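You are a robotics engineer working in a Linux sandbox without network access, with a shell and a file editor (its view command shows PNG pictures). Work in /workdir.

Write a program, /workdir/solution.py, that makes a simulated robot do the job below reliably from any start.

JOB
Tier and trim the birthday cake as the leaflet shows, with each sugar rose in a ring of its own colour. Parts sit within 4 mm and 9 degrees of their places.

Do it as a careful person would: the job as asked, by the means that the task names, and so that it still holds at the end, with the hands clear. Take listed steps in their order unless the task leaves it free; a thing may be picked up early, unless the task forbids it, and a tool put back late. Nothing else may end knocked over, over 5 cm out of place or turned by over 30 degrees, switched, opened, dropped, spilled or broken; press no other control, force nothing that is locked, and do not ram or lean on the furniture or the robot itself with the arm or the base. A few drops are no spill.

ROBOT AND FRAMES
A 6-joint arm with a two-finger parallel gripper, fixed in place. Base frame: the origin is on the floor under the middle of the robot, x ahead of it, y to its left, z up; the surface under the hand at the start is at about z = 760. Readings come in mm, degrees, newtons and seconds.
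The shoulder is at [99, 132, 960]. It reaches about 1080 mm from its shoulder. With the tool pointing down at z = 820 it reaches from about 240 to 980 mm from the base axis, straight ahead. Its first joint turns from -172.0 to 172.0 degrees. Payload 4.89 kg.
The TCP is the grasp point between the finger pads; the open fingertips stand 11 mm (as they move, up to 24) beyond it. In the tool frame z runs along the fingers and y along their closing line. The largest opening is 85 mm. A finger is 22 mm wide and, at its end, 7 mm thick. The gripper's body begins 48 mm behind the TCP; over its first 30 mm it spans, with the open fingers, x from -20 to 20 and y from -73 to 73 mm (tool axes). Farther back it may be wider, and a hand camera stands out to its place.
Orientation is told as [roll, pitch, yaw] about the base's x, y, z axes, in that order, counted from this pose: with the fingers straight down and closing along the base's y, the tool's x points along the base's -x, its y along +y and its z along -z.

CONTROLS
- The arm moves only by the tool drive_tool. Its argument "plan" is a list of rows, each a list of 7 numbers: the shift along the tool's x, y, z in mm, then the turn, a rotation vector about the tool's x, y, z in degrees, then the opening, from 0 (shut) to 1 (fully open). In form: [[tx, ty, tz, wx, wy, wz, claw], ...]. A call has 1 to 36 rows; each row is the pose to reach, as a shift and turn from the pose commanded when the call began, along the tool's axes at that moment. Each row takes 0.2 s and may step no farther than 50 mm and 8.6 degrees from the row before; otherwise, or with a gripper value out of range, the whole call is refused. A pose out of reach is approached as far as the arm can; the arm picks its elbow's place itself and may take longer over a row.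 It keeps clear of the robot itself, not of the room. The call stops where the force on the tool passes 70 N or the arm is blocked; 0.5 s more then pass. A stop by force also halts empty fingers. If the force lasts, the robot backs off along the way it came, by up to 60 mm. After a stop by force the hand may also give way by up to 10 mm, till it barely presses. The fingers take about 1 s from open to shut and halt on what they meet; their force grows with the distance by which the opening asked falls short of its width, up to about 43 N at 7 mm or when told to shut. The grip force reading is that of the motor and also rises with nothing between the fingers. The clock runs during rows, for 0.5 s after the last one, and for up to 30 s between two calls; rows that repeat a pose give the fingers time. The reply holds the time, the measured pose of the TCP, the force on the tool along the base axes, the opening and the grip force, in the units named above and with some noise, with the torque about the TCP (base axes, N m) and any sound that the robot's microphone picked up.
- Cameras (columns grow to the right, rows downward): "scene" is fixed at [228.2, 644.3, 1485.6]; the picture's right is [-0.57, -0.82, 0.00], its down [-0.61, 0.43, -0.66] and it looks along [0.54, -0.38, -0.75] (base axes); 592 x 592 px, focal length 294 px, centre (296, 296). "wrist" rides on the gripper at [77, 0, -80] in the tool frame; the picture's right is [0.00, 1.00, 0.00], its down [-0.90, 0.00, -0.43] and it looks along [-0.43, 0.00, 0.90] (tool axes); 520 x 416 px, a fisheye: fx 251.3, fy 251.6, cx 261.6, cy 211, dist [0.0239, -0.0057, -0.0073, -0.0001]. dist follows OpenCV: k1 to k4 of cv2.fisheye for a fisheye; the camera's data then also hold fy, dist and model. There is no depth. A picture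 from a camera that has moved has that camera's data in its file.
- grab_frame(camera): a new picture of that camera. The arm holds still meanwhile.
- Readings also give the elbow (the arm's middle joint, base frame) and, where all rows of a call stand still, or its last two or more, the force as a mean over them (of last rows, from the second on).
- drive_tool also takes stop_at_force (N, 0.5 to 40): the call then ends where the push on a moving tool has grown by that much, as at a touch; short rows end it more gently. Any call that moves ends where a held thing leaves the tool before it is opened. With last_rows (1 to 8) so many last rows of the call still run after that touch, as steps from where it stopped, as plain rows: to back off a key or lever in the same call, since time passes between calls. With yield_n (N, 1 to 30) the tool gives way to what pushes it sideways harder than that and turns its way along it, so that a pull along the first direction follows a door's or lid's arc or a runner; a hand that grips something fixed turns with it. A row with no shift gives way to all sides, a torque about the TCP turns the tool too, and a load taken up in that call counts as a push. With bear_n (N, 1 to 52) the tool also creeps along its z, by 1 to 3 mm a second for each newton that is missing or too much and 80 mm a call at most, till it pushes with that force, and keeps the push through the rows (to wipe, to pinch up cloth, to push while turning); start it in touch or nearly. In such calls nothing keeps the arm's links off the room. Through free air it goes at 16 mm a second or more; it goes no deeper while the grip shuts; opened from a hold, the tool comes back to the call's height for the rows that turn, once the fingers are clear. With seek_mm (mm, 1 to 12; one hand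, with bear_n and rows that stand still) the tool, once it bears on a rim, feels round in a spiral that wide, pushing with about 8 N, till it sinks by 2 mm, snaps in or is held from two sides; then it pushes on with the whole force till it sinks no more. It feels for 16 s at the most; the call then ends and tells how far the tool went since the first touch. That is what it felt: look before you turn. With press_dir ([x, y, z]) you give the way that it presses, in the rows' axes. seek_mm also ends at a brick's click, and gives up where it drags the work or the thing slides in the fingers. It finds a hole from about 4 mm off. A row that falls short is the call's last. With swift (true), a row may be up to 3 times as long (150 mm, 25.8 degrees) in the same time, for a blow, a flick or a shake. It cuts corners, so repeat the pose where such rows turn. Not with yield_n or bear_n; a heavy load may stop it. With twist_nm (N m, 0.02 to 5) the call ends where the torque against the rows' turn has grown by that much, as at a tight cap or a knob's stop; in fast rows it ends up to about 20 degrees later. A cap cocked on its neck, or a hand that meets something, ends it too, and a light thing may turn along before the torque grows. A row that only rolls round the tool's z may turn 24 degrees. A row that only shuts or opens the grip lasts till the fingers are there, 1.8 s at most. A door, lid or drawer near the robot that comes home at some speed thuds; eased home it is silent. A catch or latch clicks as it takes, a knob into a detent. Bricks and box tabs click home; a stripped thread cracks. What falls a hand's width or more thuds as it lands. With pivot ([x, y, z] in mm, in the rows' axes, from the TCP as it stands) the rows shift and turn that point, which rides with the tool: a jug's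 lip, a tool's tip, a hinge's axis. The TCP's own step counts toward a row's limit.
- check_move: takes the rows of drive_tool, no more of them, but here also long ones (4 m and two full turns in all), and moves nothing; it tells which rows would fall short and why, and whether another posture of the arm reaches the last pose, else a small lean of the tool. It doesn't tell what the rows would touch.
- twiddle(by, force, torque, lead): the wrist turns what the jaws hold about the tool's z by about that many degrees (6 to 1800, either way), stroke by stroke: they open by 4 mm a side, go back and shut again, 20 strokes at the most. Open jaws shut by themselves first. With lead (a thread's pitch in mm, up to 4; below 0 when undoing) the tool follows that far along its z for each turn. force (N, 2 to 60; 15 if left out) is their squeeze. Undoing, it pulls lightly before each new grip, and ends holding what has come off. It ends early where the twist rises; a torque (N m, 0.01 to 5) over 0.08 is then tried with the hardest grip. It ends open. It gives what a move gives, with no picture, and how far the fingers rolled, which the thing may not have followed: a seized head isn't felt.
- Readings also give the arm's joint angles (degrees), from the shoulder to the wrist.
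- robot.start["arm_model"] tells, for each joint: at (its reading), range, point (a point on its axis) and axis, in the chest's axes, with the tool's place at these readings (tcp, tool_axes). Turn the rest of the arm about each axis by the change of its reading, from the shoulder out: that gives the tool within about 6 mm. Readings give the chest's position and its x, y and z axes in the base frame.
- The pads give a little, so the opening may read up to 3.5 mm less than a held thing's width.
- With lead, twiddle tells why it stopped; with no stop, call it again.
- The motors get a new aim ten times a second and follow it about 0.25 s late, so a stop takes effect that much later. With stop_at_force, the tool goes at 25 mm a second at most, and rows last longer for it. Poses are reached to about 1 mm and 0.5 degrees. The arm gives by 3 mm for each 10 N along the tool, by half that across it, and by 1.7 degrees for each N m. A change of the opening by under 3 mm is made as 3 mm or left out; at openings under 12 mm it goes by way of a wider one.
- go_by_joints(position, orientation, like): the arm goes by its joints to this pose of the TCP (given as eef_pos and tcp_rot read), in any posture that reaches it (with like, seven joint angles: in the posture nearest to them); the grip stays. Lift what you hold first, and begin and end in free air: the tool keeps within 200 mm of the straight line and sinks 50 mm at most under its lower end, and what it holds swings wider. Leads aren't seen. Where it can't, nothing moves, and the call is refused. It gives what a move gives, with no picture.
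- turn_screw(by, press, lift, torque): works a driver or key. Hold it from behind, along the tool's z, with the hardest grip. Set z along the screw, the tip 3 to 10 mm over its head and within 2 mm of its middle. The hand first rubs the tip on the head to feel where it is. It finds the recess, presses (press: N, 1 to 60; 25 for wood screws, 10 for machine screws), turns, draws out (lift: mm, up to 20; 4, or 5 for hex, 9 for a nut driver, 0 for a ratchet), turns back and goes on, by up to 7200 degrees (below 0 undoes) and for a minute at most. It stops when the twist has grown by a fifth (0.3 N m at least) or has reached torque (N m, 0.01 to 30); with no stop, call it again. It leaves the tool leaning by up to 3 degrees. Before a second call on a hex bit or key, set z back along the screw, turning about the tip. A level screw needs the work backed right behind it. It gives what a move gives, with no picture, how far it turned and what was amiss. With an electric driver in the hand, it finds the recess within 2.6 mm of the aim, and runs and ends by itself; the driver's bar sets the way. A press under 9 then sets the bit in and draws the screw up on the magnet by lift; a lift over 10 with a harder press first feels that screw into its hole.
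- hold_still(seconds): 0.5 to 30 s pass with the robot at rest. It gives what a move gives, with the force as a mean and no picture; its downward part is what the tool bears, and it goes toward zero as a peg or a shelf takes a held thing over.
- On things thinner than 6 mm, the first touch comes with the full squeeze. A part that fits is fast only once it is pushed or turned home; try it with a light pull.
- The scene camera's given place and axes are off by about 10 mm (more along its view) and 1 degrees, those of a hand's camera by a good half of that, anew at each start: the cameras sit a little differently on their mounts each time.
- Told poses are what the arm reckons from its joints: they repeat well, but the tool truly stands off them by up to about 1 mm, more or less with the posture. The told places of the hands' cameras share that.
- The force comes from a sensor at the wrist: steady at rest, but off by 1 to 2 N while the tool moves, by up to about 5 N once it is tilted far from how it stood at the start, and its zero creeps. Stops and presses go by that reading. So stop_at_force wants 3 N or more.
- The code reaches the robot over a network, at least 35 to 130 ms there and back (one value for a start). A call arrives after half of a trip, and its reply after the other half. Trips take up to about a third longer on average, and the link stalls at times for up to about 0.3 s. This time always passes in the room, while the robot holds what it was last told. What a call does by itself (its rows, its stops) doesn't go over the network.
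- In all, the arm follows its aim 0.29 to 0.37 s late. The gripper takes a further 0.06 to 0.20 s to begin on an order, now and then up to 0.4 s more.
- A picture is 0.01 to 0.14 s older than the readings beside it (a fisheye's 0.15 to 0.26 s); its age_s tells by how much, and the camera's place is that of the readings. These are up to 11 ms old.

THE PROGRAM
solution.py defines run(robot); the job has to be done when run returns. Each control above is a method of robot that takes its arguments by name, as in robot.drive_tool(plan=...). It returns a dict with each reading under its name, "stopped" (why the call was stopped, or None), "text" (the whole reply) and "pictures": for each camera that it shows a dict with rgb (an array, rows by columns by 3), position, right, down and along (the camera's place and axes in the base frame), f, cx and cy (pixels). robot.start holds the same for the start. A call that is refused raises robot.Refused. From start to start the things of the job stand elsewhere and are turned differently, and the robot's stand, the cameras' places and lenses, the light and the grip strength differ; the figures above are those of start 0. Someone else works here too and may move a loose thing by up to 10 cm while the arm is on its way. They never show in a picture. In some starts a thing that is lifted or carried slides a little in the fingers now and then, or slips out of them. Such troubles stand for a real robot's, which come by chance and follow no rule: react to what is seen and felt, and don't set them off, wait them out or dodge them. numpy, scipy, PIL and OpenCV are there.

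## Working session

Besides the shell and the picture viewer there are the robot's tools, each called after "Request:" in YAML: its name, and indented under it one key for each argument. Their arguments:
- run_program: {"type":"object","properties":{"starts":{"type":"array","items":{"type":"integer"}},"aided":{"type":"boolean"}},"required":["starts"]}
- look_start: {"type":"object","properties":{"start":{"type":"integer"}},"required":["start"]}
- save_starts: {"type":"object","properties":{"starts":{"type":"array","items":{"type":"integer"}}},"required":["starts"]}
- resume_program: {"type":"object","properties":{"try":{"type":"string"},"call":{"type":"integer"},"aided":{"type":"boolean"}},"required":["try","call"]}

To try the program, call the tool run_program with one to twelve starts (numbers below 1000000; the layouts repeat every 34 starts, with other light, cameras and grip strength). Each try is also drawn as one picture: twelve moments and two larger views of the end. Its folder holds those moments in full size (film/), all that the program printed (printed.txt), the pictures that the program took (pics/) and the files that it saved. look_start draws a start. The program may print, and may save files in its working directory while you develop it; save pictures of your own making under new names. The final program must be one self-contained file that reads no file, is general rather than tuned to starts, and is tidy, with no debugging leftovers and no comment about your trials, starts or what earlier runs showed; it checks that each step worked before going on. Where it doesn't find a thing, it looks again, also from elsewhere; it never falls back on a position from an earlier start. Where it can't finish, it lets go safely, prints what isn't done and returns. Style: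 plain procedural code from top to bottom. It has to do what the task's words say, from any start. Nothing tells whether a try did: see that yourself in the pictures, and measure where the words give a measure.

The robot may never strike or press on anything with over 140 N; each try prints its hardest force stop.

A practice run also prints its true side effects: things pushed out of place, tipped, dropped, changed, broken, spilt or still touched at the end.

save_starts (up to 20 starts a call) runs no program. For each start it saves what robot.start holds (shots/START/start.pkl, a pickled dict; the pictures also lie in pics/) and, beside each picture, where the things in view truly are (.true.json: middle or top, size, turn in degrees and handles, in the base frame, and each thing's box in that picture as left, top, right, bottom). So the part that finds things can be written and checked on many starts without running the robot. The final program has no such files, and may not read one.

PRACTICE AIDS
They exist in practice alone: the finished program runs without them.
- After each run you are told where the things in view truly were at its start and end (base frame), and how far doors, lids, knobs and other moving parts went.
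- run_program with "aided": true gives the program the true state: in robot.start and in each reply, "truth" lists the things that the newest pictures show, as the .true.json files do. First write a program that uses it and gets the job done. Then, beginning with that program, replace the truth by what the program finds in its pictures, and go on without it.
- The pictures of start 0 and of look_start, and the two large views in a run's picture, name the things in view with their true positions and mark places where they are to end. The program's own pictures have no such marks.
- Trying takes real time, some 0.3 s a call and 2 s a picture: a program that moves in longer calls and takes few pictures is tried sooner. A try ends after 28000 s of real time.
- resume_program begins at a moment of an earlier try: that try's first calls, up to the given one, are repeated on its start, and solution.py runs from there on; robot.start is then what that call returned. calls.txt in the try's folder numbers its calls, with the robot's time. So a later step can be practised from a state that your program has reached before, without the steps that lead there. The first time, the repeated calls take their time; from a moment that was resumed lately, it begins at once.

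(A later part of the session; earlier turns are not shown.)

Request:
run_program:
  starts: [137,139,140,142,144,148,150,153,155,156,157,158]
  aided: true

```text
start 137: the program ran to its end; ended at 1194 s after 682 calls; force stops 0; side effects: none; picture: runs/026_start137/film.png
truly, at the start (base frame, mm): bottom cake tier middle [600.0, 337.0, 803.0], turned -91.0 degrees; sugar rose middle [502.0, 130.0, 789.0], turned -91.0 degrees; sugar rose middle [501.0, 22.0, 789.0], turned -91.0 degrees; sugar rose middle [783.0, 38.0, 780.0], turned 142.0 degrees; sugar rose middle [501.0, 76.0, 789.0], turned -91.0 degrees; sugar rose middle [457.0, -7.0, 792.0], turned 89.0 degrees; sugar rose middle [557.0, 129.0, 789.0], turned -91.0 degrees; sugar rose middle [725.0, -10.0, 784.0], turned 80.0 degrees; cake pillar middle [699.0, 710.0, 819.0], turned -91.0 degrees; cake pillar middle [698.0, 654.0, 819.0], turned -91.0 degrees; cake pillar middle [698.0, 598.0, 819.0], turned -91.0 degrees; cake pillar middle [697.0, 542.0, 819.0], turned -91.0 degrees; top cake tier middle [523.0, 676.0, 812.0], turned -81.0 degrees; cake bell middle [627.0, -11.0, 789.0], turned -153.0 degrees; cake candle middle [692.0, 127.0, 807.0], turned -91.0 degrees; cake candle middle [691.0, 73.0, 807.0], turned -91.0 degrees
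truly, at the end (base frame, mm): bottom cake tier middle [600.0, 337.0, 803.0], turned -91.0 degrees; sugar rose middle [663.0, 400.0, 846.0], turned -91.0 degrees; sugar rose middle [537.0, 403.0, 846.0], turned -90.0 degrees; sugar rose middle [662.0, 274.0, 846.0], turned 105.0 degrees; sugar rose middle [535.0, 275.0, 846.0], turned 140.0 degrees; sugar rose middle [600.0, 428.0, 846.0], turned -91.0 degrees; sugar rose middle [689.0, 337.0, 846.0], turned 89.0 degrees; sugar rose middle [510.0, 340.0, 846.0], turned -90.0 degrees; sugar rose middle [599.0, 249.0, 846.0], turned 78.0 degrees; cake pillar middle [568.0, 370.0, 849.0], turned -90.0 degrees; cake pillar middle [567.0, 307.0, 849.0], turned -90.0 degrees; cake pillar middle [632.0, 306.0, 849.0], turned -90.0 degrees; top cake tier middle [599.0, 338.0, 940.0], turned -91.0 degrees; cake bell middle [599.0, 339.0, 981.0], turned -151.0 degrees; cake candle middle [570.0, 310.0, 979.0], turned -81.0 degrees; cake candle middle [570.0, 369.0, 979.0], turned -10.0 degrees
The cake is tiered and trimmed.

start 139: the program ran to its end; ended at 1209 s after 675 calls; force stops 0; side effects: none; picture: runs/026_start139/film.png
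truly, at the start (base frame, mm): bottom cake tier middle [670.0, 195.0, 803.0], turned -91.0 degrees; sugar rose middle [573.0, -12.0, 789.0], turned -91.0 degrees; sugar rose middle [533.0, -146.0, 777.0], turned -88.0 degrees; sugar rose middle [627.0, -66.0, 789.0], turned -91.0 degrees; sugar rose middle [817.0, -157.0, 780.0], turned -155.0 degrees; sugar rose middle [524.0, -61.0, 780.0], turned -119.0 degrees; sugar rose middle [667.0, -181.0, 784.0], turned 156.0 degrees; sugar rose middle [628.0, -12.0, 789.0], turned -91.0 degrees; sugar rose middle [866.0, -110.0, 780.0], turned -62.0 degrees; cake pillar middle [770.0, 569.0, 819.0], turned -91.0 degrees; cake pillar middle [769.0, 513.0, 819.0], turned -91.0 degrees; cake pillar middle [768.0, 457.0, 819.0], turned -91.0 degrees; cake pillar middle [766.0, 401.0, 819.0], turned -91.0 degrees; top cake tier middle [628.0, 467.0, 812.0], turned -91.0 degrees; cake bell middle [716.0, -143.0, 789.0], turned 58.0 degrees; cake candle middle [763.0, -14.0, 807.0], turned -91.0 degrees
truly, at the end (base frame, mm): bottom cake tier middle [670.0, 195.0, 803.0], turned -91.0 degrees; sugar rose middle [733.0, 132.0, 846.0], turned -91.0 degrees; sugar rose middle [607.0, 260.0, 846.0], turned -73.0 degrees; sugar rose middle [606.0, 134.0, 846.0], turned -90.0 degrees; sugar rose middle [735.0, 260.0, 846.0], turned -157.0 degrees; sugar rose middle [669.0, 106.0, 846.0], turned -118.0 degrees; sugar rose middle [580.0, 197.0, 846.0], turned 158.0 degrees; sugar rose middle [761.0, 197.0, 846.0], turned -91.0 degrees; sugar rose middle [672.0, 287.0, 846.0], turned -60.0 degrees; cake pillar middle [638.0, 229.0, 849.0], turned -91.0 degrees; cake pillar middle [637.0, 165.0, 849.0], turned -92.0 degrees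; cake pillar middle [703.0, 165.0, 849.0], turned -90.0 degrees; top cake tier middle [670.0, 196.0, 940.0], turned -91.0 degrees; cake bell middle [669.0, 198.0, 981.0], turned 60.0 degrees; cake candle middle [699.0, 225.0, 979.0], turned -86.0 degrees; cake candle middle [640.0, 168.0, 979.0], turned -169.0 degrees
The cake is tiered and trimmed.

start 140: the program ran to its end; ended at 1248 s after 697 calls; force stops 0; side effects: none; picture: runs/026_start140/film.png
truly, at the start (base frame, mm): bottom cake tier middle [706.0, 302.0, 803.0], turned -91.0 degrees; sugar rose middle [606.0, 90.0, 789.0], turned -90.0 degrees; sugar rose middle [519.0, -4.0, 780.0], turned -168.0 degrees; sugar rose middle [880.0, 24.0, 780.0], turned 32.0 degrees; sugar rose middle [660.0, -72.0, 789.0], turned -90.0 degrees; sugar rose middle [547.0, 54.0, 780.0], turned 163.0 degrees; sugar rose middle [544.0, -52.0, 780.0], turned -160.0 degrees; sugar rose middle [661.0, 90.0, 789.0], turned -90.0 degrees; sugar rose middle [852.0, -65.0, 780.0], turned 19.0 degrees; cake pillar middle [805.0, 675.0, 819.0], turned -91.0 degrees; cake pillar middle [804.0, 619.0, 819.0], turned -91.0 degrees; cake pillar middle [804.0, 563.0, 819.0], turned -91.0 degrees; cake pillar middle [803.0, 507.0, 819.0], turned -91.0 degrees; top cake tier middle [664.0, 572.0, 812.0], turned -91.0 degrees; cake bell middle [728.0, 8.0, 789.0], turned -90.0 degrees; cake candle middle [796.0, 89.0, 807.0], turned -90.0 degrees
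truly, at the end (base frame, mm): bottom cake tier middle [706.0, 302.0, 803.0], turned -91.0 degrees; sugar rose middle [643.0, 366.0, 846.0], turned -90.0 degrees; sugar rose middle [770.0, 367.0, 846.0], turned -134.0 degrees; sugar rose middle [769.0, 239.0, 846.0], turned 32.0 degrees; sugar rose middle [641.0, 240.0, 846.0], turned -90.0 degrees; sugar rose middle [707.0, 393.0, 846.0], turned 161.0 degrees; sugar rose middle [704.0, 212.0, 846.0], turned -164.0 degrees; sugar rose middle [796.0, 302.0, 846.0], turned -90.0 degrees; sugar rose middle [615.0, 303.0, 846.0], turned 20.0 degrees; cake pillar middle [674.0, 336.0, 849.0], turned -90.0 degrees; cake pillar middle [673.0, 271.0, 849.0], turned -90.0 degrees; cake pillar middle [737.0, 270.0, 849.0], turned -91.0 degrees; top cake tier middle [706.0, 303.0, 940.0], turned -91.0 degrees; cake bell middle [706.0, 302.0, 981.0], turned -91.0 degrees; cake candle middle [735.0, 332.0, 979.0], turned -122.0 degrees; cake candle middle [676.0, 275.0, 979.0], turned -95.0 degrees
Setback: the rose has been moved.
The cake is tiered and trimmed.

start 142: the program ran to its end; ended at 1164 s after 674 calls; force stops 0; side effects: none; picture: runs/026_start142/film.png
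truly, at the start (base frame, mm): bottom cake tier middle [635.0, 301.0, 803.0], turned -91.0 degrees; sugar rose middle [537.0, 86.0, 789.0], turned -92.0 degrees; sugar rose middle [532.0, -22.0, 789.0], turned -92.0 degrees; sugar rose middle [589.0, 29.0, 789.0], turned -92.0 degrees; sugar rose middle [469.0, -72.0, 780.0], turned -73.0 degrees; sugar rose middle [534.0, 32.0, 789.0], turned -92.0 degrees; sugar rose middle [592.0, 83.0, 789.0], turned -92.0 degrees; sugar rose middle [650.0, -32.0, 784.0], turned -109.0 degrees; cake pillar middle [735.0, 675.0, 819.0], turned -91.0 degrees; cake pillar middle [734.0, 619.0, 819.0], turned -91.0 degrees; cake pillar middle [733.0, 563.0, 819.0], turned -91.0 degrees; cake pillar middle [732.0, 507.0, 819.0], turned -91.0 degrees; top cake tier middle [517.0, 626.0, 811.0], turned 96.0 degrees; cake bell middle [811.0, -36.0, 785.0], turned -40.0 degrees; cake candle middle [727.0, 78.0, 807.0], turned -92.0 degrees; cake candle middle [724.0, 24.0, 807.0], turned -92.0 degrees
truly, at the end (base frame, mm): bottom cake tier middle [635.0, 301.0, 803.0], turned -91.0 degrees; sugar rose middle [571.0, 368.0, 846.0], turned -91.0 degrees; sugar rose middle [697.0, 237.0, 846.0], turned -90.0 degrees; sugar rose middle [570.0, 239.0, 846.0], turned -93.0 degrees; sugar rose middle [700.0, 366.0, 846.0], turned 15.0 degrees; sugar rose middle [545.0, 304.0, 846.0], turned -90.0 degrees; sugar rose middle [724.0, 301.0, 846.0], turned -64.0 degrees; sugar rose middle [635.0, 392.0, 846.0], turned -93.0 degrees; sugar rose middle [634.0, 212.0, 846.0], turned -105.0 degrees; cake pillar middle [603.0, 335.0, 849.0], turned -90.0 degrees; cake pillar middle [602.0, 271.0, 849.0], turned -90.0 degrees; cake pillar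 middle [666.0, 271.0, 849.0], turned -105.0 degrees; top cake tier middle [635.0, 303.0, 940.0], turned 89.0 degrees; cake bell middle [634.0, 303.0, 981.0], turned -33.0 degrees; cake candle middle [606.0, 274.0, 979.0], turned -76.0 degrees; cake candle middle [606.0, 331.0, 979.0], turned -46.0 degrees
The cake is tiered and trimmed.

start 144: the program ran to its end; ended at 1269 s after 699 calls; force stops 0; side effects: none; picture: runs/026_start144/film.png
truly, at the start (base frame, mm): bottom cake tier middle [564.0, 301.0, 803.0], turned -91.0 degrees; sugar rose middle [474.0, 95.0, 789.0], turned -93.0 degrees; sugar rose middle [438.0, 2.0, 784.0], turned 28.0 degrees; sugar rose middle [526.0, 38.0, 789.0], turned -93.0 degrees; sugar rose middle [607.0, -66.0, 784.0], turned -157.0 degrees; sugar rose middle [471.0, 41.0, 789.0], turned -93.0 degrees; sugar rose middle [776.0, 15.0, 780.0], turned -81.0 degrees; sugar rose middle [529.0, 92.0, 789.0], turned -93.0 degrees; sugar rose middle [523.0, -16.0, 789.0], turned -93.0 degrees; cake pillar middle [664.0, 675.0, 819.0], turned -91.0 degrees; cake pillar middle [663.0, 619.0, 819.0], turned -91.0 degrees; cake pillar middle [662.0, 563.0, 819.0], turned -91.0 degrees; cake pillar middle [662.0, 507.0, 819.0], turned -91.0 degrees; top cake tier middle [507.0, 649.0, 812.0], turned 15.0 degrees; cake bell middle [592.0, 7.0, 789.0], turned -93.0 degrees; cake candle middle [664.0, 85.0, 807.0], turned -93.0 degrees
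truly, at the end (base frame, mm): bottom cake tier middle [564.0, 301.0, 803.0], turned -91.0 degrees; sugar rose middle [503.0, 366.0, 846.0], turned -91.0 degrees; sugar rose middle [628.0, 238.0, 846.0], turned 28.0 degrees; sugar rose middle [630.0, 365.0, 846.0], turned -95.0 degrees; sugar rose middle [501.0, 240.0, 846.0], turned -159.0 degrees; sugar rose middle [562.0, 213.0, 846.0], turned -91.0 degrees; sugar rose middle [654.0, 302.0, 846.0], turned 118.0 degrees; sugar rose middle [566.0, 393.0, 846.0], turned -91.0 degrees; sugar rose middle [475.0, 305.0, 846.0], turned -91.0 degrees; cake pillar middle [533.0, 335.0, 849.0], turned -91.0 degrees; cake pillar middle [532.0, 271.0, 849.0], turned -92.0 degrees; cake pillar middle [597.0, 270.0, 849.0], turned -90.0 degrees; top cake tier middle [565.0, 302.0, 940.0], turned -1.0 degrees; cake bell middle [564.0, 303.0, 981.0], turned -86.0 degrees; cake candle middle [593.0, 272.0, 979.0], turned -90.0 degrees; cake candle middle [594.0, 330.0, 979.0], turned -63.0 degrees
Setback: the bell has been moved.
The cake is tiered and trimmed.

start 148: the program ran to its end; ended at 1184 s after 670 calls; force stops 0; side effects: none; picture: runs/026_start148/film.png
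truly, at the start (base frame, mm): bottom cake tier middle [741.0, 266.0, 803.0], turned -91.0 degrees; sugar rose middle [642.0, 58.0, 789.0], turned -91.0 degrees; sugar rose middle [934.0, -122.0, 780.0], turned 54.0 degrees; sugar rose middle [776.0, -100.0, 784.0], turned -131.0 degrees; sugar rose middle [578.0, -120.0, 780.0], turned -108.0 degrees; sugar rose middle [697.0, 58.0, 789.0], turned -91.0 degrees; sugar rose middle [695.0, -50.0, 789.0], turned -91.0 degrees; cake pillar middle [841.0, 639.0, 819.0], turned -91.0 degrees; cake pillar middle [840.0, 583.0, 819.0], turned -91.0 degrees; cake pillar middle [839.0, 527.0, 819.0], turned -91.0 degrees; cake pillar middle [839.0, 471.0, 819.0], turned -91.0 degrees; top cake tier middle [699.0, 536.0, 812.0], turned -91.0 degrees; cake bell middle [764.0, -24.0, 789.0], turned -91.0 degrees; cake candle middle [832.0, 56.0, 807.0], turned -91.0 degrees; cake candle middle [831.0, 2.0, 807.0], turned -91.0 degrees; cake candle middle [830.0, -52.0, 807.0], turned -91.0 degrees
truly, at the end (base frame, mm): bottom cake tier middle [741.0, 266.0, 803.0], turned -91.0 degrees; sugar rose middle [806.0, 330.0, 846.0], turned -90.0 degrees; sugar rose middle [677.0, 205.0, 846.0], turned 165.0 degrees; sugar rose middle [679.0, 333.0, 846.0], turned 52.0 degrees; sugar rose middle [804.0, 203.0, 846.0], turned -137.0 degrees; sugar rose middle [743.0, 357.0, 846.0], turned -135.0 degrees; sugar rose middle [741.0, 178.0, 846.0], turned -110.0 degrees; sugar rose middle [650.0, 268.0, 846.0], turned -90.0 degrees; sugar rose middle [831.0, 265.0, 846.0], turned -90.0 degrees; cake pillar middle [710.0, 300.0, 849.0], turned -91.0 degrees; cake pillar middle [709.0, 235.0, 849.0], turned -92.0 degrees; cake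 pillar middle [772.0, 234.0, 849.0], turned -91.0 degrees; top cake tier middle [741.0, 266.0, 940.0], turned -91.0 degrees; cake bell middle [741.0, 268.0, 981.0], turned -91.0 degrees; cake candle middle [713.0, 296.0, 979.0], turned -34.0 degrees; cake candle middle [770.0, 296.0, 979.0], turned -94.0 degrees
The cake is tiered and trimmed.

start 150: the program ran to its end; ended at 1387 s after 772 calls; force stops 0; side effects: tc top on the floor; tc top broken; picture: runs/026_start150/film.png
truly, at the start (base frame, mm): bottom cake tier middle [600.0, 337.0, 803.0], turned -91.0 degrees; sugar rose middle [502.0, 130.0, 789.0], turned -91.0 degrees; sugar rose middle [501.0, 22.0, 789.0], turned -91.0 degrees; sugar rose middle [785.0, -7.0, 780.0], turned -179.0 degrees; sugar rose middle [614.0, -1.0, 784.0], turned 127.0 degrees; sugar rose middle [469.0, 77.0, 784.0], turned 31.0 degrees; sugar rose middle [461.0, -12.0, 777.0], turned -89.0 degrees; sugar rose middle [557.0, 129.0, 789.0], turned -91.0 degrees; sugar rose middle [586.0, -46.0, 784.0], turned -161.0 degrees; cake pillar middle [701.0, 708.0, 819.0], turned -93.0 degrees; cake pillar middle [699.0, 652.0, 819.0], turned -93.0 degrees; cake pillar middle [696.0, 597.0, 819.0], turned -93.0 degrees; cake pillar middle [693.0, 541.0, 819.0], turned -93.0 degrees; top cake tier middle [536.0, 677.0, 812.0], turned -37.0 degrees; cake bell middle [649.0, 41.0, 789.0], turned 43.0 degrees; cake candle middle [692.0, 127.0, 807.0], turned -91.0 degrees
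truly, at the end (base frame, mm): bottom cake tier middle [526.0, 285.0, 803.0], turned -94.0 degrees; sugar rose middle [467.0, 354.0, 846.0], turned -86.0 degrees; sugar rose middle [459.0, 229.0, 846.0], turned -76.0 degrees; sugar rose middle [594.0, 344.0, 846.0], turned 129.0 degrees; sugar rose middle [584.0, 218.0, 846.0], turned 127.0 degrees; sugar rose middle [518.0, 196.0, 846.0], turned -31.0 degrees; sugar rose middle [615.0, 278.0, 846.0], turned -101.0 degrees; sugar rose middle [533.0, 375.0, 846.0], turned -78.0 degrees; sugar rose middle [436.0, 293.0, 846.0], turned -162.0 degrees; cake pillar middle [496.0, 320.0, 850.0], turned -110.0 degrees; cake pillar middle [491.0, 256.0, 850.0], turned -110.0 degrees; cake pillar middle [561.0, 315.0, 850.0], turned -79.0 degrees; cake pillar middle [556.0, 252.0, 850.0], turned -110.0 degrees; top cake tier middle [282.0, 913.0, 40.0], turned -110.0 degrees; cake bell middle [648.0, 34.0, 789.0], turned 45.0 degrees; cake candle middle [688.0, 121.0, 807.0], turned -89.0 degrees
Setback: the tier slipped out.
Setback: the top tier does not sit on its pillars.
Setback: the top tier does not sit on its pillars.
Setback: the top tier does not sit on its pillars.
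Setback: the tier slipped out.
Setback: a tier is not to be found.
Setback: a tier is not to be found.
Stopped: the tier could not be put in its place.
Not done: top tier, bell, candles.

start 153: the program ran to its end; ended at 1182 s after 627 calls; force stops 0; side effects: tc top broken; picture: runs/026_start153/film.png
truly, at the start (base frame, mm): bottom cake tier middle [670.0, 266.0, 803.0], turned -91.0 degrees; sugar rose middle [573.0, 59.0, 789.0], turned -91.0 degrees; sugar rose middle [571.0, -49.0, 789.0], turned -91.0 degrees; sugar rose middle [498.0, 5.0, 780.0], turned -138.0 degrees; sugar rose middle [865.0, -127.0, 780.0], turned 122.0 degrees; sugar rose middle [856.0, -23.0, 780.0], turned 109.0 degrees; sugar rose middle [678.0, -95.0, 784.0], turned 97.0 degrees; sugar rose middle [628.0, 58.0, 789.0], turned -91.0 degrees; sugar rose middle [626.0, -50.0, 789.0], turned -91.0 degrees; cake pillar middle [770.0, 640.0, 819.0], turned -91.0 degrees; cake pillar middle [769.0, 584.0, 819.0], turned -91.0 degrees; cake pillar middle [768.0, 528.0, 819.0], turned -91.0 degrees; cake pillar middle [768.0, 472.0, 819.0], turned -91.0 degrees; top cake tier middle [584.0, 592.0, 812.0], turned 158.0 degrees; cake bell middle [695.0, -23.0, 789.0], turned -91.0 degrees; cake candle middle [763.0, 57.0, 807.0], turned -91.0 degrees
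truly, at the end (base frame, mm): bottom cake tier middle [670.0, 266.0, 803.0], turned -91.0 degrees; sugar rose middle [733.0, 202.0, 846.0], turned -91.0 degrees; sugar rose middle [608.0, 332.0, 846.0], turned -90.0 degrees; sugar rose middle [735.0, 331.0, 846.0], turned 60.0 degrees; sugar rose middle [606.0, 205.0, 846.0], turned 119.0 degrees; sugar rose middle [670.0, 178.0, 846.0], turned 111.0 degrees; sugar rose middle [759.0, 267.0, 846.0], turned 96.0 degrees; sugar rose middle [581.0, 268.0, 846.0], turned -91.0 degrees; sugar rose middle [671.0, 359.0, 846.0], turned -90.0 degrees; cake pillar middle [638.0, 235.0, 850.0], turned -91.0 degrees; cake pillar middle [638.0, 301.0, 850.0], turned -90.0 degrees; cake pillar middle [704.0, 300.0, 850.0], turned -90.0 degrees; cake pillar middle [703.0, 235.0, 850.0], turned -91.0 degrees; top cake tier middle [585.0, 581.0, 812.0], turned 153.0 degrees; cake bell middle [695.0, -23.0, 789.0], turned -91.0 degrees; cake candle middle [763.0, 57.0, 807.0], turned -91.0 degrees
Setback: the tier slipped out.
Setback: a tier is not to be found.
Setback: a tier is not to be found.
Stopped: the tier could not be put in its place.
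Not done: top tier, bell, candles.

start 155: the program ran to its end; ended at 1227 s after 680 calls; force stops 0; side effects: none; picture: runs/026_start155/film.png
truly, at the start (base frame, mm): bottom cake tier middle [564.0, 231.0, 803.0], turned -91.0 degrees; sugar rose middle [467.0, 24.0, 789.0], turned -91.0 degrees; sugar rose middle [609.0, -47.0, 784.0], turned 29.0 degrees; sugar rose middle [521.0, -31.0, 789.0], turned -91.0 degrees; sugar rose middle [457.0, -223.0, 780.0], turned 160.0 degrees; sugar rose middle [404.0, -27.0, 780.0], turned -64.0 degrees; sugar rose middle [749.0, -160.0, 780.0], turned -132.0 degrees; sugar rose middle [522.0, 23.0, 789.0], turned -91.0 degrees; sugar rose middle [561.0, -88.0, 784.0], turned -108.0 degrees; cake pillar middle [659.0, 606.0, 819.0], turned -92.0 degrees; cake pillar middle [657.0, 550.0, 819.0], turned -92.0 degrees; cake pillar middle [656.0, 494.0, 819.0], turned -92.0 degrees; cake pillar middle [654.0, 438.0, 819.0], turned -92.0 degrees; top cake tier middle [475.0, 568.0, 812.0], turned -153.0 degrees; cake bell middle [730.0, -41.0, 785.0], turned 48.0 degrees; cake candle middle [657.0, 21.0, 807.0], turned -91.0 degrees
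truly, at the end (base frame, mm): bottom cake tier middle [564.0, 231.0, 803.0], turned -91.0 degrees; sugar rose middle [626.0, 168.0, 846.0], turned -91.0 degrees; sugar rose middle [500.0, 169.0, 846.0], turned 32.0 degrees; sugar rose middle [501.0, 296.0, 846.0], turned -91.0 degrees; sugar rose middle [628.0, 294.0, 846.0], turned 134.0 degrees; sugar rose middle [564.0, 322.0, 846.0], turned -64.0 degrees; sugar rose middle [562.0, 141.0, 846.0], turned -135.0 degrees; sugar rose middle [654.0, 230.0, 846.0], turned -91.0 degrees; sugar rose middle [474.0, 234.0, 846.0], turned -105.0 degrees; cake pillar middle [533.0, 265.0, 849.0], turned -90.0 degrees; cake pillar middle [532.0, 200.0, 849.0], turned -91.0 degrees; cake pillar middle [596.0, 199.0, 849.0], turned -91.0 degrees; top cake tier middle [563.0, 232.0, 940.0], turned 179.0 degrees; cake bell middle [564.0, 232.0, 981.0], turned 48.0 degrees; cake candle middle [593.0, 260.0, 979.0], turned -74.0 degrees; cake candle middle [534.0, 204.0, 979.0], turned -94.0 degrees
The cake is tiered and trimmed.

start 156: the program ran to its end; ended at 1250 s after 670 calls; force stops 0; side effects: none; picture: runs/026_start156/film.png
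truly, at the start (base frame, mm): bottom cake tier middle [635.0, 372.0, 803.0], turned -91.0 degrees; sugar rose middle [537.0, 165.0, 789.0], turned -91.0 degrees; sugar rose middle [536.0, 57.0, 789.0], turned -91.0 degrees; sugar rose middle [502.0, 98.0, 784.0], turned -83.0 degrees; sugar rose middle [636.0, 16.0, 784.0], turned -27.0 degrees; sugar rose middle [472.0, -9.0, 780.0], turned -51.0 degrees; sugar rose middle [592.0, 164.0, 789.0], turned -91.0 degrees; sugar rose middle [780.0, 138.0, 780.0], turned 16.0 degrees; cake pillar middle [735.0, 745.0, 819.0], turned -91.0 degrees; cake pillar middle [734.0, 689.0, 819.0], turned -91.0 degrees; cake pillar middle [733.0, 633.0, 819.0], turned -91.0 degrees; cake pillar middle [732.0, 577.0, 819.0], turned -91.0 degrees; top cake tier middle [522.0, 673.0, 811.0], turned -179.0 degrees; cake bell middle [659.0, 82.0, 789.0], turned -91.0 degrees; cake candle middle [727.0, 163.0, 807.0], turned -91.0 degrees; cake candle middle [727.0, 109.0, 807.0], turned -91.0 degrees
truly, at the end (base frame, mm): bottom cake tier middle [635.0, 372.0, 803.0], turned -91.0 degrees; sugar rose middle [572.0, 438.0, 846.0], turned -90.0 degrees; sugar rose middle [699.0, 437.0, 846.0], turned -90.0 degrees; sugar rose middle [697.0, 309.0, 846.0], turned -79.0 degrees; sugar rose middle [570.0, 310.0, 846.0], turned -31.0 degrees; sugar rose middle [544.0, 375.0, 846.0], turned 117.0 degrees; sugar rose middle [634.0, 283.0, 846.0], turned -47.0 degrees; sugar rose middle [724.0, 373.0, 846.0], turned -90.0 degrees; sugar rose middle [635.0, 463.0, 846.0], turned 15.0 degrees; cake pillar middle [603.0, 406.0, 849.0], turned -90.0 degrees; cake pillar middle [602.0, 342.0, 849.0], turned -91.0 degrees; cake pillar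 middle [666.0, 341.0, 849.0], turned -90.0 degrees; top cake tier middle [634.0, 373.0, 940.0], turned 179.0 degrees; cake bell middle [635.0, 373.0, 981.0], turned -90.0 degrees; cake candle middle [664.0, 402.0, 979.0], turned -72.0 degrees; cake candle middle [605.0, 403.0, 979.0], turned -15.0 degrees
The cake is tiered and trimmed.

start 157: the program ran to its end; ended at 1217 s after 679 calls; force stops 0; side effects: tc top broken; picture: runs/026_start157/film.png
truly, at the start (base frame, mm): bottom cake tier middle [706.0, 160.0, 803.0], turned -91.0 degrees; sugar rose middle [608.0, -47.0, 789.0], turned -91.0 degrees; sugar rose middle [607.0, -155.0, 789.0], turned -91.0 degrees; sugar rose middle [739.0, -224.0, 784.0], turned -84.0 degrees; sugar rose middle [875.0, -146.0, 780.0], turned -43.0 degrees; sugar rose middle [547.0, -126.0, 780.0], turned -94.0 degrees; sugar rose middle [606.0, -209.0, 789.0], turned -91.0 degrees; sugar rose middle [663.0, -48.0, 789.0], turned -91.0 degrees; sugar rose middle [556.0, -191.0, 780.0], turned -117.0 degrees; cake pillar middle [805.0, 533.0, 819.0], turned -91.0 degrees; cake pillar middle [805.0, 477.0, 819.0], turned -91.0 degrees; cake pillar middle [804.0, 421.0, 819.0], turned -91.0 degrees; cake pillar middle [803.0, 365.0, 819.0], turned -91.0 degrees; top cake tier middle [606.0, 446.0, 812.0], turned -38.0 degrees; cake bell middle [727.0, -143.0, 789.0], turned -37.0 degrees; cake candle middle [798.0, -50.0, 807.0], turned -91.0 degrees
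truly, at the end (base frame, mm): bottom cake tier middle [774.0, -80.0, 803.0], turned -56.0 degrees; sugar rose middle [757.0, -166.0, 846.0], turned -54.0 degrees; sugar rose middle [860.0, -96.0, 846.0], turned -54.0 degrees; sugar rose middle [791.0, 9.0, 846.0], turned -39.0 degrees; sugar rose middle [686.0, -61.0, 846.0], turned -8.0 degrees; sugar rose middle [824.0, -153.0, 846.0], turned -52.0 degrees; sugar rose middle [724.0, -4.0, 846.0], turned -53.0 degrees; sugar rose middle [847.0, -28.0, 846.0], turned 14.0 degrees; sugar rose middle [699.0, -128.0, 846.0], turned -79.0 degrees; cake pillar middle [783.0, -34.0, 850.0], turned -73.0 degrees; cake pillar middle [766.0, -124.0, 850.0], turned -71.0 degrees; cake pillar middle [729.0, -70.0, 850.0], turned -72.0 degrees; cake pillar middle [819.0, -88.0, 850.0], turned -42.0 degrees; top cake tier middle [860.0, 168.0, 803.0], turned 135.0 degrees; cake bell middle [705.0, -330.0, 789.0], turned -61.0 degrees; cake candle middle [807.0, -280.0, 807.0], turned -117.0 degrees
Setback: the rose has been moved.
Setback: the top tier does not sit on its pillars.
Setback: the tier slipped out.
Setback: a tier is not to be found.
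Setback: a tier is not to be found.
Stopped: the tier could not be put in its place.
Not done: top tier, bell, candles.

start 158: the program ran to its end; ended at 1477 s after 828 calls; force stops 0; side effects: none; picture: runs/026_start158/film.png
truly, at the start (base frame, mm): bottom cake tier middle [706.0, 231.0, 803.0], turned -91.0 degrees; sugar rose middle [608.0, 24.0, 789.0], turned -91.0 degrees; sugar rose middle [844.0, -19.0, 775.0], turned -60.0 degrees; sugar rose middle [663.0, -31.0, 789.0], turned -91.0 degrees; sugar rose middle [697.0, -145.0, 784.0], turned 157.0 degrees; sugar rose middle [895.0, -142.0, 780.0], turned -80.0 degrees; sugar rose middle [606.0, -138.0, 789.0], turned -91.0 degrees; sugar rose middle [663.0, 23.0, 789.0], turned -91.0 degrees; sugar rose middle [543.0, -113.0, 780.0], turned 52.0 degrees; cake pillar middle [805.0, 604.0, 819.0], turned -91.0 degrees; cake pillar middle [804.0, 548.0, 819.0], turned -91.0 degrees; cake pillar middle [804.0, 492.0, 819.0], turned -91.0 degrees; cake pillar middle [803.0, 436.0, 819.0], turned -91.0 degrees; top cake tier middle [594.0, 537.0, 812.0], turned 58.0 degrees; cake bell middle [730.0, -59.0, 789.0], turned -91.0 degrees; cake candle middle [798.0, 21.0, 807.0], turned -91.0 degrees
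truly, at the end (base frame, mm): bottom cake tier middle [706.0, 231.0, 803.0], turned -91.0 degrees; sugar rose middle [642.0, 170.0, 846.0], turned -89.0 degrees; sugar rose middle [771.0, 295.0, 846.0], turned -151.0 degrees; sugar rose middle [643.0, 296.0, 846.0], turned -90.0 degrees; sugar rose middle [769.0, 168.0, 846.0], turned -96.0 degrees; sugar rose middle [796.0, 231.0, 846.0], turned -81.0 degrees; sugar rose middle [706.0, 322.0, 846.0], turned -91.0 degrees; sugar rose middle [615.0, 233.0, 846.0], turned -92.0 degrees; sugar rose middle [705.0, 143.0, 846.0], turned 49.0 degrees; cake pillar middle [674.0, 265.0, 849.0], turned -91.0 degrees; cake pillar middle [674.0, 200.0, 849.0], turned -91.0 degrees; cake pillar middle [737.0, 199.0, 849.0], turned -91.0 degrees; top cake tier middle [706.0, 232.0, 940.0], turned -1.0 degrees; cake bell middle [705.0, 232.0, 981.0], turned -91.0 degrees; cake candle middle [677.0, 203.0, 979.0], turned -75.0 degrees; cake candle middle [734.0, 261.0, 979.0], turned -61.0 degrees
Setback: the rose has been moved.
Setback: the rose does not go into its seat.
The cake is tiered and trimmed.
```

```bash
cd /workdir && for s in 150 153 157; do echo "-- $s"; awk '/== tier/{f=1} f' runs/026_start$s/log.txt | grep -v "search\|  pic" | cut -c1-170 | head -48; done; for d in runs/026_start*; do echo $d $(grep "squeeze" $d/log.txt | tail -1 | cut -d' ' -f3-) '|' $(grep "HAND.* tier" $d/log.txt | head -3 | sed 's/.*off//' ); done
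```

```text
-- 150
879 == tier white [-64.3, 339.1, 68.1] [-0.0, -0.0, 1.0] 0.96 None grip [-36.6, 0.0] 16.0 -0.06 12.0 True
882 hover 0.94 [np.float32(1.0), np.float32(1.0)] [-0.1, -0.0, 0.1]
892 squeeze 13.3 [13.0, 1.5, 18.9] 12.3
892 grip 12.3 36.9 [0.2, 0.2, 0.6]
892 HAND gripped tier tool off [-1.3, 0.2, -0.7] tilt 0.29 0 w 12.3 36.9
892 STOP call 503 stopped in row 2: the held thing left the tool; the commanded pose is now the measured one [534.3, 677.0, 861.7]
897 HAND lifted tier tool off [-1.9, 0.1, 4.1] tilt 0.2 0 w 14.3 2.6
897 seat [599.0, 338.0, 985.8, -0.9, 0.1] 1.5
897 STOP call 505 stopped in row 4: the held thing left the tool; the commanded pose is now the measured one [520.4, 659.3, 914.3]
900 SETBACK the tier slipped out
900 HAND setback not in truth
901 state 508 tier white
912 state 514 tier white
918 == tier white [-66.9, 335.8, 66.7] [0.03, 0.05, 1.0] 0.84 None grip [-36.4, 0.0] 16.0 -0.33 12.0 True
920 hover 0.59 [np.float32(0.58645254), np.float32(1.0)] [0.2, 0.1, -0.4]
929 STOP call 525 stopped in row 3: the held thing left the tool; the commanded pose is now the measured one [533.0, 675.5, 854.7]
931 squeeze 13.3 [2.1, 1.6, 1.9] 14.3
936 STOP call 530 stopped in row 3: the held thing left the tool; the commanded pose is now the measured one [533.0, 675.5, 854.8]
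938 squeeze 12.8 [34.5, 3.3, 2.6] 14.1
945 squeeze 12.3 [5.2, 5.4, 5.3] 13.2
945 grip 13.2 6.5 [0.3, 0.4, 0.5]
945 HAND gripped tier tool off [-0.8, 2.2, -2.5] tilt 3.5 0 w 13.2 6.5
951 HAND lifted tier tool off [-0.8, 1.9, -2.0] tilt 3.5 0 w 12.8 5.1
951 seat [599.0, 339.0, 985.6, -0.7, -0.0] 1.5
958 HAND over tier tool off [-0.9, 2.1, -2.2] tilt 3.39 0 w 12.8 4.5
965 tier down False 7.13
974 tier None
974 SETBACK the top tier does not sit on its pillars
974 state 552 tier white
980 == tier white [-0.2, 2.7, 193.7] [0.0, 0.09, 1.0] 0.79 None grip [89.8, -5.0] 16.0 0.07 12.0 True
984 hover 0.94 [np.float32(1.0), np.float32(1.0)] [-0.1, 0.2, -0.2]
994 squeeze 13.3 [5.2, 5.7, 6.0] 14.1
994 grip 14.1 5.2 [-0.6, -0.3, 0.6]
994 HAND gripped tier tool off [2.0, -1.0, -4.1] tilt 5.08 0 w 14.1 5.2
1001 HAND lifted tier tool off [2.6, -1.5, -3.6] tilt 5.08 0 w 14.1 4.8
1001 seat [599.0, 337.7, 985.7, 89.5, -0.0] 1.5
1002 HAND over tier tool off [1.9, -1.8, -3.8] tilt 0.09 4 w 14.1 5.4
1010 tier down True 0.7
1020 tier None
1020 SETBACK the top tier does not sit on its pillars
1020 state 580 tier white
1026 == tier white [-0.2, 3.0, 194.0] [0.01, 0.09, 1.0] 0.78 None grip [90.1, -5.0] 16.0 0.12 12.0 True
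1029 hover 0.94 [np.float32(1.0), np.float32(1.0)] [0.1, 0.1, -0.1]
1040 squeeze 13.3 [4.8, 4.6, 5.7] 14.3
1040 grip 14.3 4.7 [-0.6, -0.0, -0.3]
1040 HAND gripped tier tool off [2.3, -2.0, -3.7] tilt 5.18 0 w 14.3 4.7
1046 HAND lifted tier tool off [1.8, -1.9, -3.7] tilt 5.19 0 w 14.3 4.3
1046 seat [599.2, 338.0, 984.8, 89.3, 0.1] 1.5
-- 153
853 == tier white [-85.2, 324.3, 68.0] [-0.01, 0.0, 1.0] 0.89 None grip [-22.1, 0.0] 16.0 -0.34 12.0 True
857 hover 0.94 [np.float32(1.0), np.float32(1.0)] [-0.0, -0.1, 0.1]
865 STOP call 476 stopped in row 3: the held thing left the tool; the commanded pose is now the measured one [584.9, 591.4, 857.1]
868 squeeze 13.3 [31.6, 14.5, 0.8] 14.4
868 grip 14.4 3.0 [0.2, -0.4, 0.4]
868 HAND gripped tier tool off [0.9, 0.2, -0.2] tilt 0.34 0 w 14.4 3.0
868 STOP call 481 stopped in row 4: the held thing left the tool; the commanded pose is now the measured one [584.7, 591.6, 872.6]
873 HAND lifted tier tool off [0.7, 0.3, 15.3] tilt 0.35 0 w 9.6 40.0
873 seat [670.6, 268.5, 986.0, -0.5, -0.2] 1.5
882 SETBACK the tier slipped out
882 HAND setback not in truth
883 state 486 tier white
1044 SETBACK a tier is not to be found
1044 state 559 tier white
1177 SETBACK a tier is not to be found
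-- 157
855 == tier white [-100.8, 285.3, 67.9] [0.0, -0.0, 1.0] 0.99 None grip [141.6, 0.0] 16.0 -0.23 12.0 True
857 hover 0.94 [np.float32(1.0), np.float32(1.0)] [0.0, -0.1, 0.1]
868 squeeze 13.3 [4.0, 3.4, 2.6] 22.9
874 squeeze 12.8 [4.9, 4.7, 5.2] 13.6
874 grip 13.6 6.7 [-0.4, -0.1, -0.8]
874 HAND gripped tier tool off [1.7, -0.2, -1.3] tilt 0.26 0 w 13.6 6.7
880 HAND lifted tier tool off [1.5, 0.3, -0.9] tilt 0.26 0 w 13.3 4.3
880 seat [705.2, 162.1, 983.9, 89.1, -0.2] 1.5
888 HAND over tier tool off [1.7, -0.7, -1.4] tilt 0.4 1 w 13.3 4.7
895 tier down True 1.51
905 tier None
905 SETBACK the top tier does not sit on its pillars
905 state 518 tier white
911 == tier white [0.7, 0.0, 195.3] [0.04, -0.01, 1.0] 0.95 None grip [89.7, 0.0] 16.0 -0.58 12.0 True
914 hover 0.7 [np.float32(1.0), np.float32(0.95479745)] [0.1, 0.0, -0.3]
923 squeeze 13.3 [4.1, 4.9, 4.6] 13.9
923 grip 13.9 6.4 [-0.6, 0.0, 0.5]
923 HAND gripped tier tool off [2.0, -2.1, -2.3] tilt 2.16 0 w 13.9 6.4
923 STOP call 534 stopped in row 11: the held thing left the tool; the commanded pose is now the measured one [707.3, 161.3, 1032.4]
930 SETBACK the tier slipped out
930 HAND setback not in truth
932 state 537 tier white
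1088 SETBACK a tier is not to be found
1088 state 610 tier white
1212 SETBACK a tier is not to be found
runs/026_start137 12.3 [5.2, 4.3, 4.8] 14.4 | [-0.6, -0.5, -0.9] tilt 0.16 0 w 14.4 5.1 [0.1, -0.8, -1.4] tilt 0.43 1 w 14.0 4.6 [-0.0, -0.6, -1.1] tilt 0.22 0 w 14.0 4.6
runs/026_start139 12.8 [4.7, 4.9, 4.5] 14.5 | [-0.5, -0.3, -0.5] tilt 0.33 0 w 14.5 6.1 [0.2, -0.8, -0.4] tilt 0.25 0 w 14.0 4.8 [0.1, -0.7, -0.9] tilt 0.2 0 w 14.0 4.5
runs/026_start140 12.5 [4.9, 4.3, 4.5] 14.4 | [0.5, 0.9, -0.4] tilt 0.45 0 w 14.4 5.4 [0.5, 0.2, -0.2] tilt 0.52 1 w 14.1 4.5 [0.8, 0.0, -0.4] tilt 0.23 1 w 14.1 4.3
runs/026_start142 12.8 [5.2, 5.0, 5.1] 14.3 | [-0.2, 0.7, -1.0] tilt 2.55 2 w 14.3 7.2 [0.6, 0.9, -0.6] tilt 2.55 2 w 13.9 5.0 [0.2, 0.4, -1.4] tilt 0.87 1 w 13.9 5.4
runs/026_start144 13.3 [5.3, 5.1, 5.3] 14.3 | [0.1, 0.3, -0.2] tilt 0.37 0 w 14.3 6.9 [0.7, -0.3, -0.5] tilt 0.39 0 w 14.0 5.2 [-0.1, -0.1, -0.2] tilt 0.26 0 w 14.0 5.9
runs/026_start148 13.3 [4.8, 4.6, 4.9] 14.0 | [1.0, 0.4, -0.2] tilt 0.36 0 w 14.0 4.5 [0.6, 0.1, 0.2] tilt 0.36 0 w 14.0 4.8 [0.6, 0.3, 0.0] tilt 0.36 0 w 14.0 4.9
runs/026_start150 13.3 [6.2, 6.1, 5.9] 14.1 | [-1.3, 0.2, -0.7] tilt 0.29 0 w 12.3 36.9 [-1.9, 0.1, 4.1] tilt 0.2 0 w 14.3 2.6 [-0.8, 2.2, -2.5] tilt 3.5 0 w 13.2 6.5
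runs/026_start153 13.3 [31.6, 14.5, 0.8] 14.4 | [0.9, 0.2, -0.2] tilt 0.34 0 w 14.4 3.0 [0.7, 0.3, 15.3] tilt 0.35 0 w 9.6 40.0
runs/026_start155 12.5 [4.0, 4.4, 4.7] 14.0 | [0.3, 0.8, -0.4] tilt 0.11 0 w 14.0 8.8 [-0.4, 1.1, -0.3] tilt 0.11 0 w 13.6 4.2 [0.0, 0.6, 0.1] tilt 0.74 1 w 13.6 4.6
runs/026_start156 13.3 [4.0, 4.3, 4.3] 14.5 | [1.5, -0.0, -0.5] tilt 2.46 2 w 14.5 6.4 [1.4, 0.2, -0.2] tilt 2.46 2 w 13.9 3.9 [1.8, 0.0, 0.4] tilt 0.4 1 w 13.9 4.4
runs/026_start157 13.3 [4.1, 4.9, 4.6] 13.9 | [1.7, -0.2, -1.3] tilt 0.26 0 w 13.6 6.7 [1.5, 0.3, -0.9] tilt 0.26 0 w 13.3 4.3 [1.7, -0.7, -1.4] tilt 0.4 1 w 13.3 4.7
runs/026_start158 12.5 [4.3, 4.2, 4.8] 14.8 | [0.2, -0.5, -0.7] tilt 0.1 0 w 14.8 5.6 [0.2, -0.6, -0.5] tilt 0.1 0 w 14.0 3.6 [0.4, -0.7, 0.4] tilt 0.17 0 w 14.0 3.7
```

View /workdir/runs/026_start157/film.png

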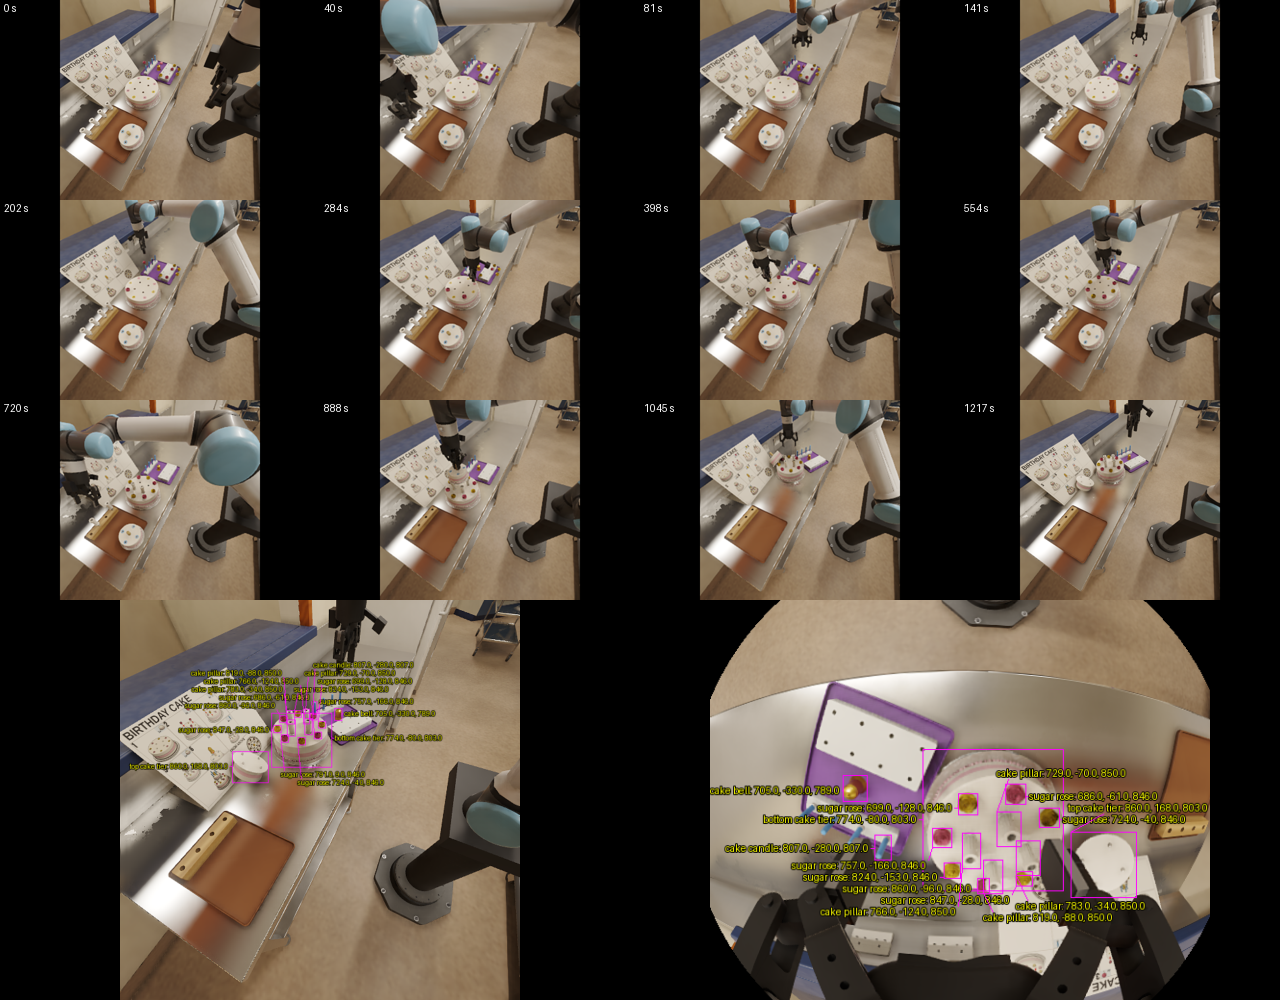

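```bash
cd /workdir && sed -n '470,483p' runs/026_start153/calls.txt | tr '\n' ';'; echo; sed -n '494,506p' runs/026_start150/calls.txt | tr '\n' ';'; echo; grep -n "" runs/026_start157/calls.txt | awk '$2>856 && $2<876' | cut -d: -f2 | tr '\n' ';'; cat > solution.py <<'E'
import numpy as np
def run(robot):
    def show(tag,r): print(tag,r['t'],r['grip_width'],r['gripper_force'],r['eef_pos'],np.round(r['ft_force'],1),r['stopped'])
    def g(w,n=3): r=robot.drive_tool(plan=[[0,0,0,0,0,0,w/85]]*n); show('g%.1f'%w,r); return r
    show('s',robot.start)
    g(22); print(g(13.3)['text'][:700])
    for k in range(12): show('h',robot.hold_still(seconds=0.5))
    for k in range(4): g(13.3,1)
    for k in range(3): show('h',robot.hold_still(seconds=0.5))
E
```

```text
470 856.9 s drive_tool;471 857.0 s grab_frame;472 858.1 s drive_tool;473 860.9 s drive_tool;474 863.4 s drive_tool;475 865.0 s drive_tool;476 867.9 s drive_tool;477 869.0 s hold_still;478 870.1 s hold_still;479 871.2 s hold_still;480 871.4 s grab_frame;481 873.2 s drive_tool;482 873.4 s grab_frame;483 880.8 s drive_tool;
494 883.0 s drive_tool;495 886.0 s drive_tool;496 888.5 s drive_tool;497 890.0 s drive_tool;498 892.4 s drive_tool;499 893.5 s hold_still;500 894.6 s hold_still;501 895.7 s hold_still;502 895.8 s grab_frame;503 896.6 s drive_tool;504 896.7 s grab_frame;505 898.6 s drive_tool;506 899.6 s hold_still;
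490 857.3 s drive_tool;491 857.4 s grab_frame;492 858.4 s drive_tool;493 861.0 s drive_tool;494 863.5 s drive_tool;495 865.0 s drive_tool;496 867.6 s drive_tool;497 868.8 s hold_still;498 869.9 s hold_still;499 871.0 s hold_still;500 872.4 s drive_tool;501 874.1 s drive_tool;502 875.2 s hold_still;
```

Request:
resume_program:
  try: "026_start153"
  call: 474

```text
start 153: the program ran to its end; ended at 889 s after 21 calls; force stops 0; side effects: tc top is still touched; picture: runs/027_start153/film.png
truly, at the start (base frame, mm): bottom cake tier middle [670.0, 266.0, 803.0], turned -91.0 degrees; sugar rose middle [573.0, 59.0, 789.0], turned -91.0 degrees; sugar rose middle [571.0, -49.0, 789.0], turned -91.0 degrees; sugar rose middle [498.0, 5.0, 780.0], turned -138.0 degrees; sugar rose middle [865.0, -127.0, 780.0], turned 122.0 degrees; sugar rose middle [856.0, -23.0, 780.0], turned 109.0 degrees; sugar rose middle [678.0, -95.0, 784.0], turned 97.0 degrees; sugar rose middle [628.0, 58.0, 789.0], turned -91.0 degrees; sugar rose middle [626.0, -50.0, 789.0], turned -91.0 degrees; cake pillar middle [770.0, 640.0, 819.0], turned -91.0 degrees; cake pillar middle [769.0, 584.0, 819.0], turned -91.0 degrees; cake pillar middle [768.0, 528.0, 819.0], turned -91.0 degrees; cake pillar middle [768.0, 472.0, 819.0], turned -91.0 degrees; top cake tier middle [584.0, 592.0, 812.0], turned 158.0 degrees; cake bell middle [695.0, -23.0, 789.0], turned -91.0 degrees; cake candle middle [763.0, 57.0, 807.0], turned -91.0 degrees
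truly, at the end (base frame, mm): bottom cake tier middle [670.0, 266.0, 803.0], turned -91.0 degrees; sugar rose middle [733.0, 202.0, 846.0], turned -91.0 degrees; sugar rose middle [608.0, 332.0, 846.0], turned -90.0 degrees; sugar rose middle [606.0, 205.0, 846.0], turned 119.0 degrees; sugar rose middle [670.0, 178.0, 846.0], turned 111.0 degrees; sugar rose middle [759.0, 267.0, 846.0], turned 96.0 degrees; sugar rose middle [581.0, 268.0, 846.0], turned -91.0 degrees; cake pillar middle [638.0, 235.0, 850.0], turned -91.0 degrees; cake pillar middle [638.0, 301.0, 850.0], turned -90.0 degrees; cake pillar middle [703.0, 235.0, 850.0], turned -91.0 degrees; top cake tier middle [584.0, 592.0, 812.0], turned 158.0 degrees; cake bell middle [695.0, -23.0, 789.0], turned -91.0 degrees; cake candle middle [763.0, 57.0, 807.0], turned -91.0 degrees; cake candle middle [762.0, 3.0, 807.0], turned -91.0 degrees; cake candle middle [761.0, -51.0, 807.0], turned -91.0 degrees; cake candle middle [761.0, -105.0, 807.0], turned -91.0 degrees
s 863.4 27.5 0.2 [584.9, 591.5, 856.8] [-0.2  0.2  0.8] None
g22.0 865.0 22.4 0.2 [584.9, 591.5, 856.8] [0.2 0.  0.6] None
g13.3 867.9 14.4 3.4 [584.9, 591.5, 856.9] [-0.4  0.4  0.1] stopped in row 3: the held thing left the tool; the commanded pose is now the measured one
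t: 867.9
eef_pos: [584.9, 591.5, 856.9]
tcp_rot: [-0.1, -0.1, -21.8]
ft_force: [-0.4, 0.4, 0.1]
mean force: [-0.09, 0.39, 0.47]
ft_torque: [-0.04, -0.06, -0.01]
grip_width: 14.4
gripper_force: 3.4
joint angles: [38.7, 47.9, 0.0, 63.9, 111.8, 90.1, 60.5]
elbow: [302.1, 202.9, 1244.9]
joints allow a turn about the tool's z of: [110.0, -230.0]
chest position: [-0.1, -0.1, 960.0]
chest axes: [[1.0, 0.0, 0.0], [0.0, 1.0, 0.0], [0.0, 0.0, 1.0]]
stopped in row 3: the held thing left the tool; the commanded pose is now the measured one
h 869.0 12.8 31.4 [584.9, 591.5, 856.9] [0.4 0.8 0.2] None
h 870.1 14.1 14.4 [584.9, 591.4, 856.9] [-0.5  0.2  0.6] None
h 871.2 21.6 1.0 [584.9, 591.4, 856.9] [-0.1  0.6  0.3] None
h 872.4 13.1 23.5 [584.9, 591.4, 856.9] [-0.1  0.8  0.5] None
h 873.5 14.4 4.1 [584.9, 591.4, 856.9] [-0.4  0.3  0.4] None
h 874.6 14.1 2.8 [584.9, 591.4, 857.0] [0.1 0.1 0.4] None
h 875.8 14.1 2.0 [584.9, 591.4, 857.0] [-0.2  0.2  0.5] None
h 876.9 14.1 2.4 [584.9, 591.4, 857.0] [-0.2  0.5  0.3] None
h 878.0 14.1 1.8 [584.9, 591.4, 857.0] [-0.3  0.3  0.2] None
h 879.2 14.1 2.6 [584.9, 591.4, 857.0] [0.  0.3 0.6] None
h 880.3 14.1 2.6 [584.9, 591.4, 857.0] [0.1 0.2 0.5] None
h 881.4 14.1 2.5 [584.9, 591.4, 857.0] [-0.2  0.   0.3] None
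g13.3 882.4 14.1 2.1 [584.9, 591.4, 857.0] [0.  0.4 0.6] None
g13.3 883.4 14.1 1.9 [584.9, 591.4, 857.0] [0.  0.6 0.4] None
g13.3 884.4 14.1 2.0 [584.9, 591.4, 857.0] [-0.4  0.4  0. ] None
g13.3 885.3 14.1 1.5 [584.9, 591.4, 857.0] [-0.4  0.1  0.8] None
h 886.5 14.1 1.8 [584.9, 591.4, 857.0] [-0.4  0.4  0.2] None
h 887.6 14.1 2.2 [584.9, 591.4, 857.0] [-0.3  0.1  0.1] None
h 888.7 14.1 2.0 [584.9, 591.4, 857.0] [-0.1  0.2  0.6] None
```

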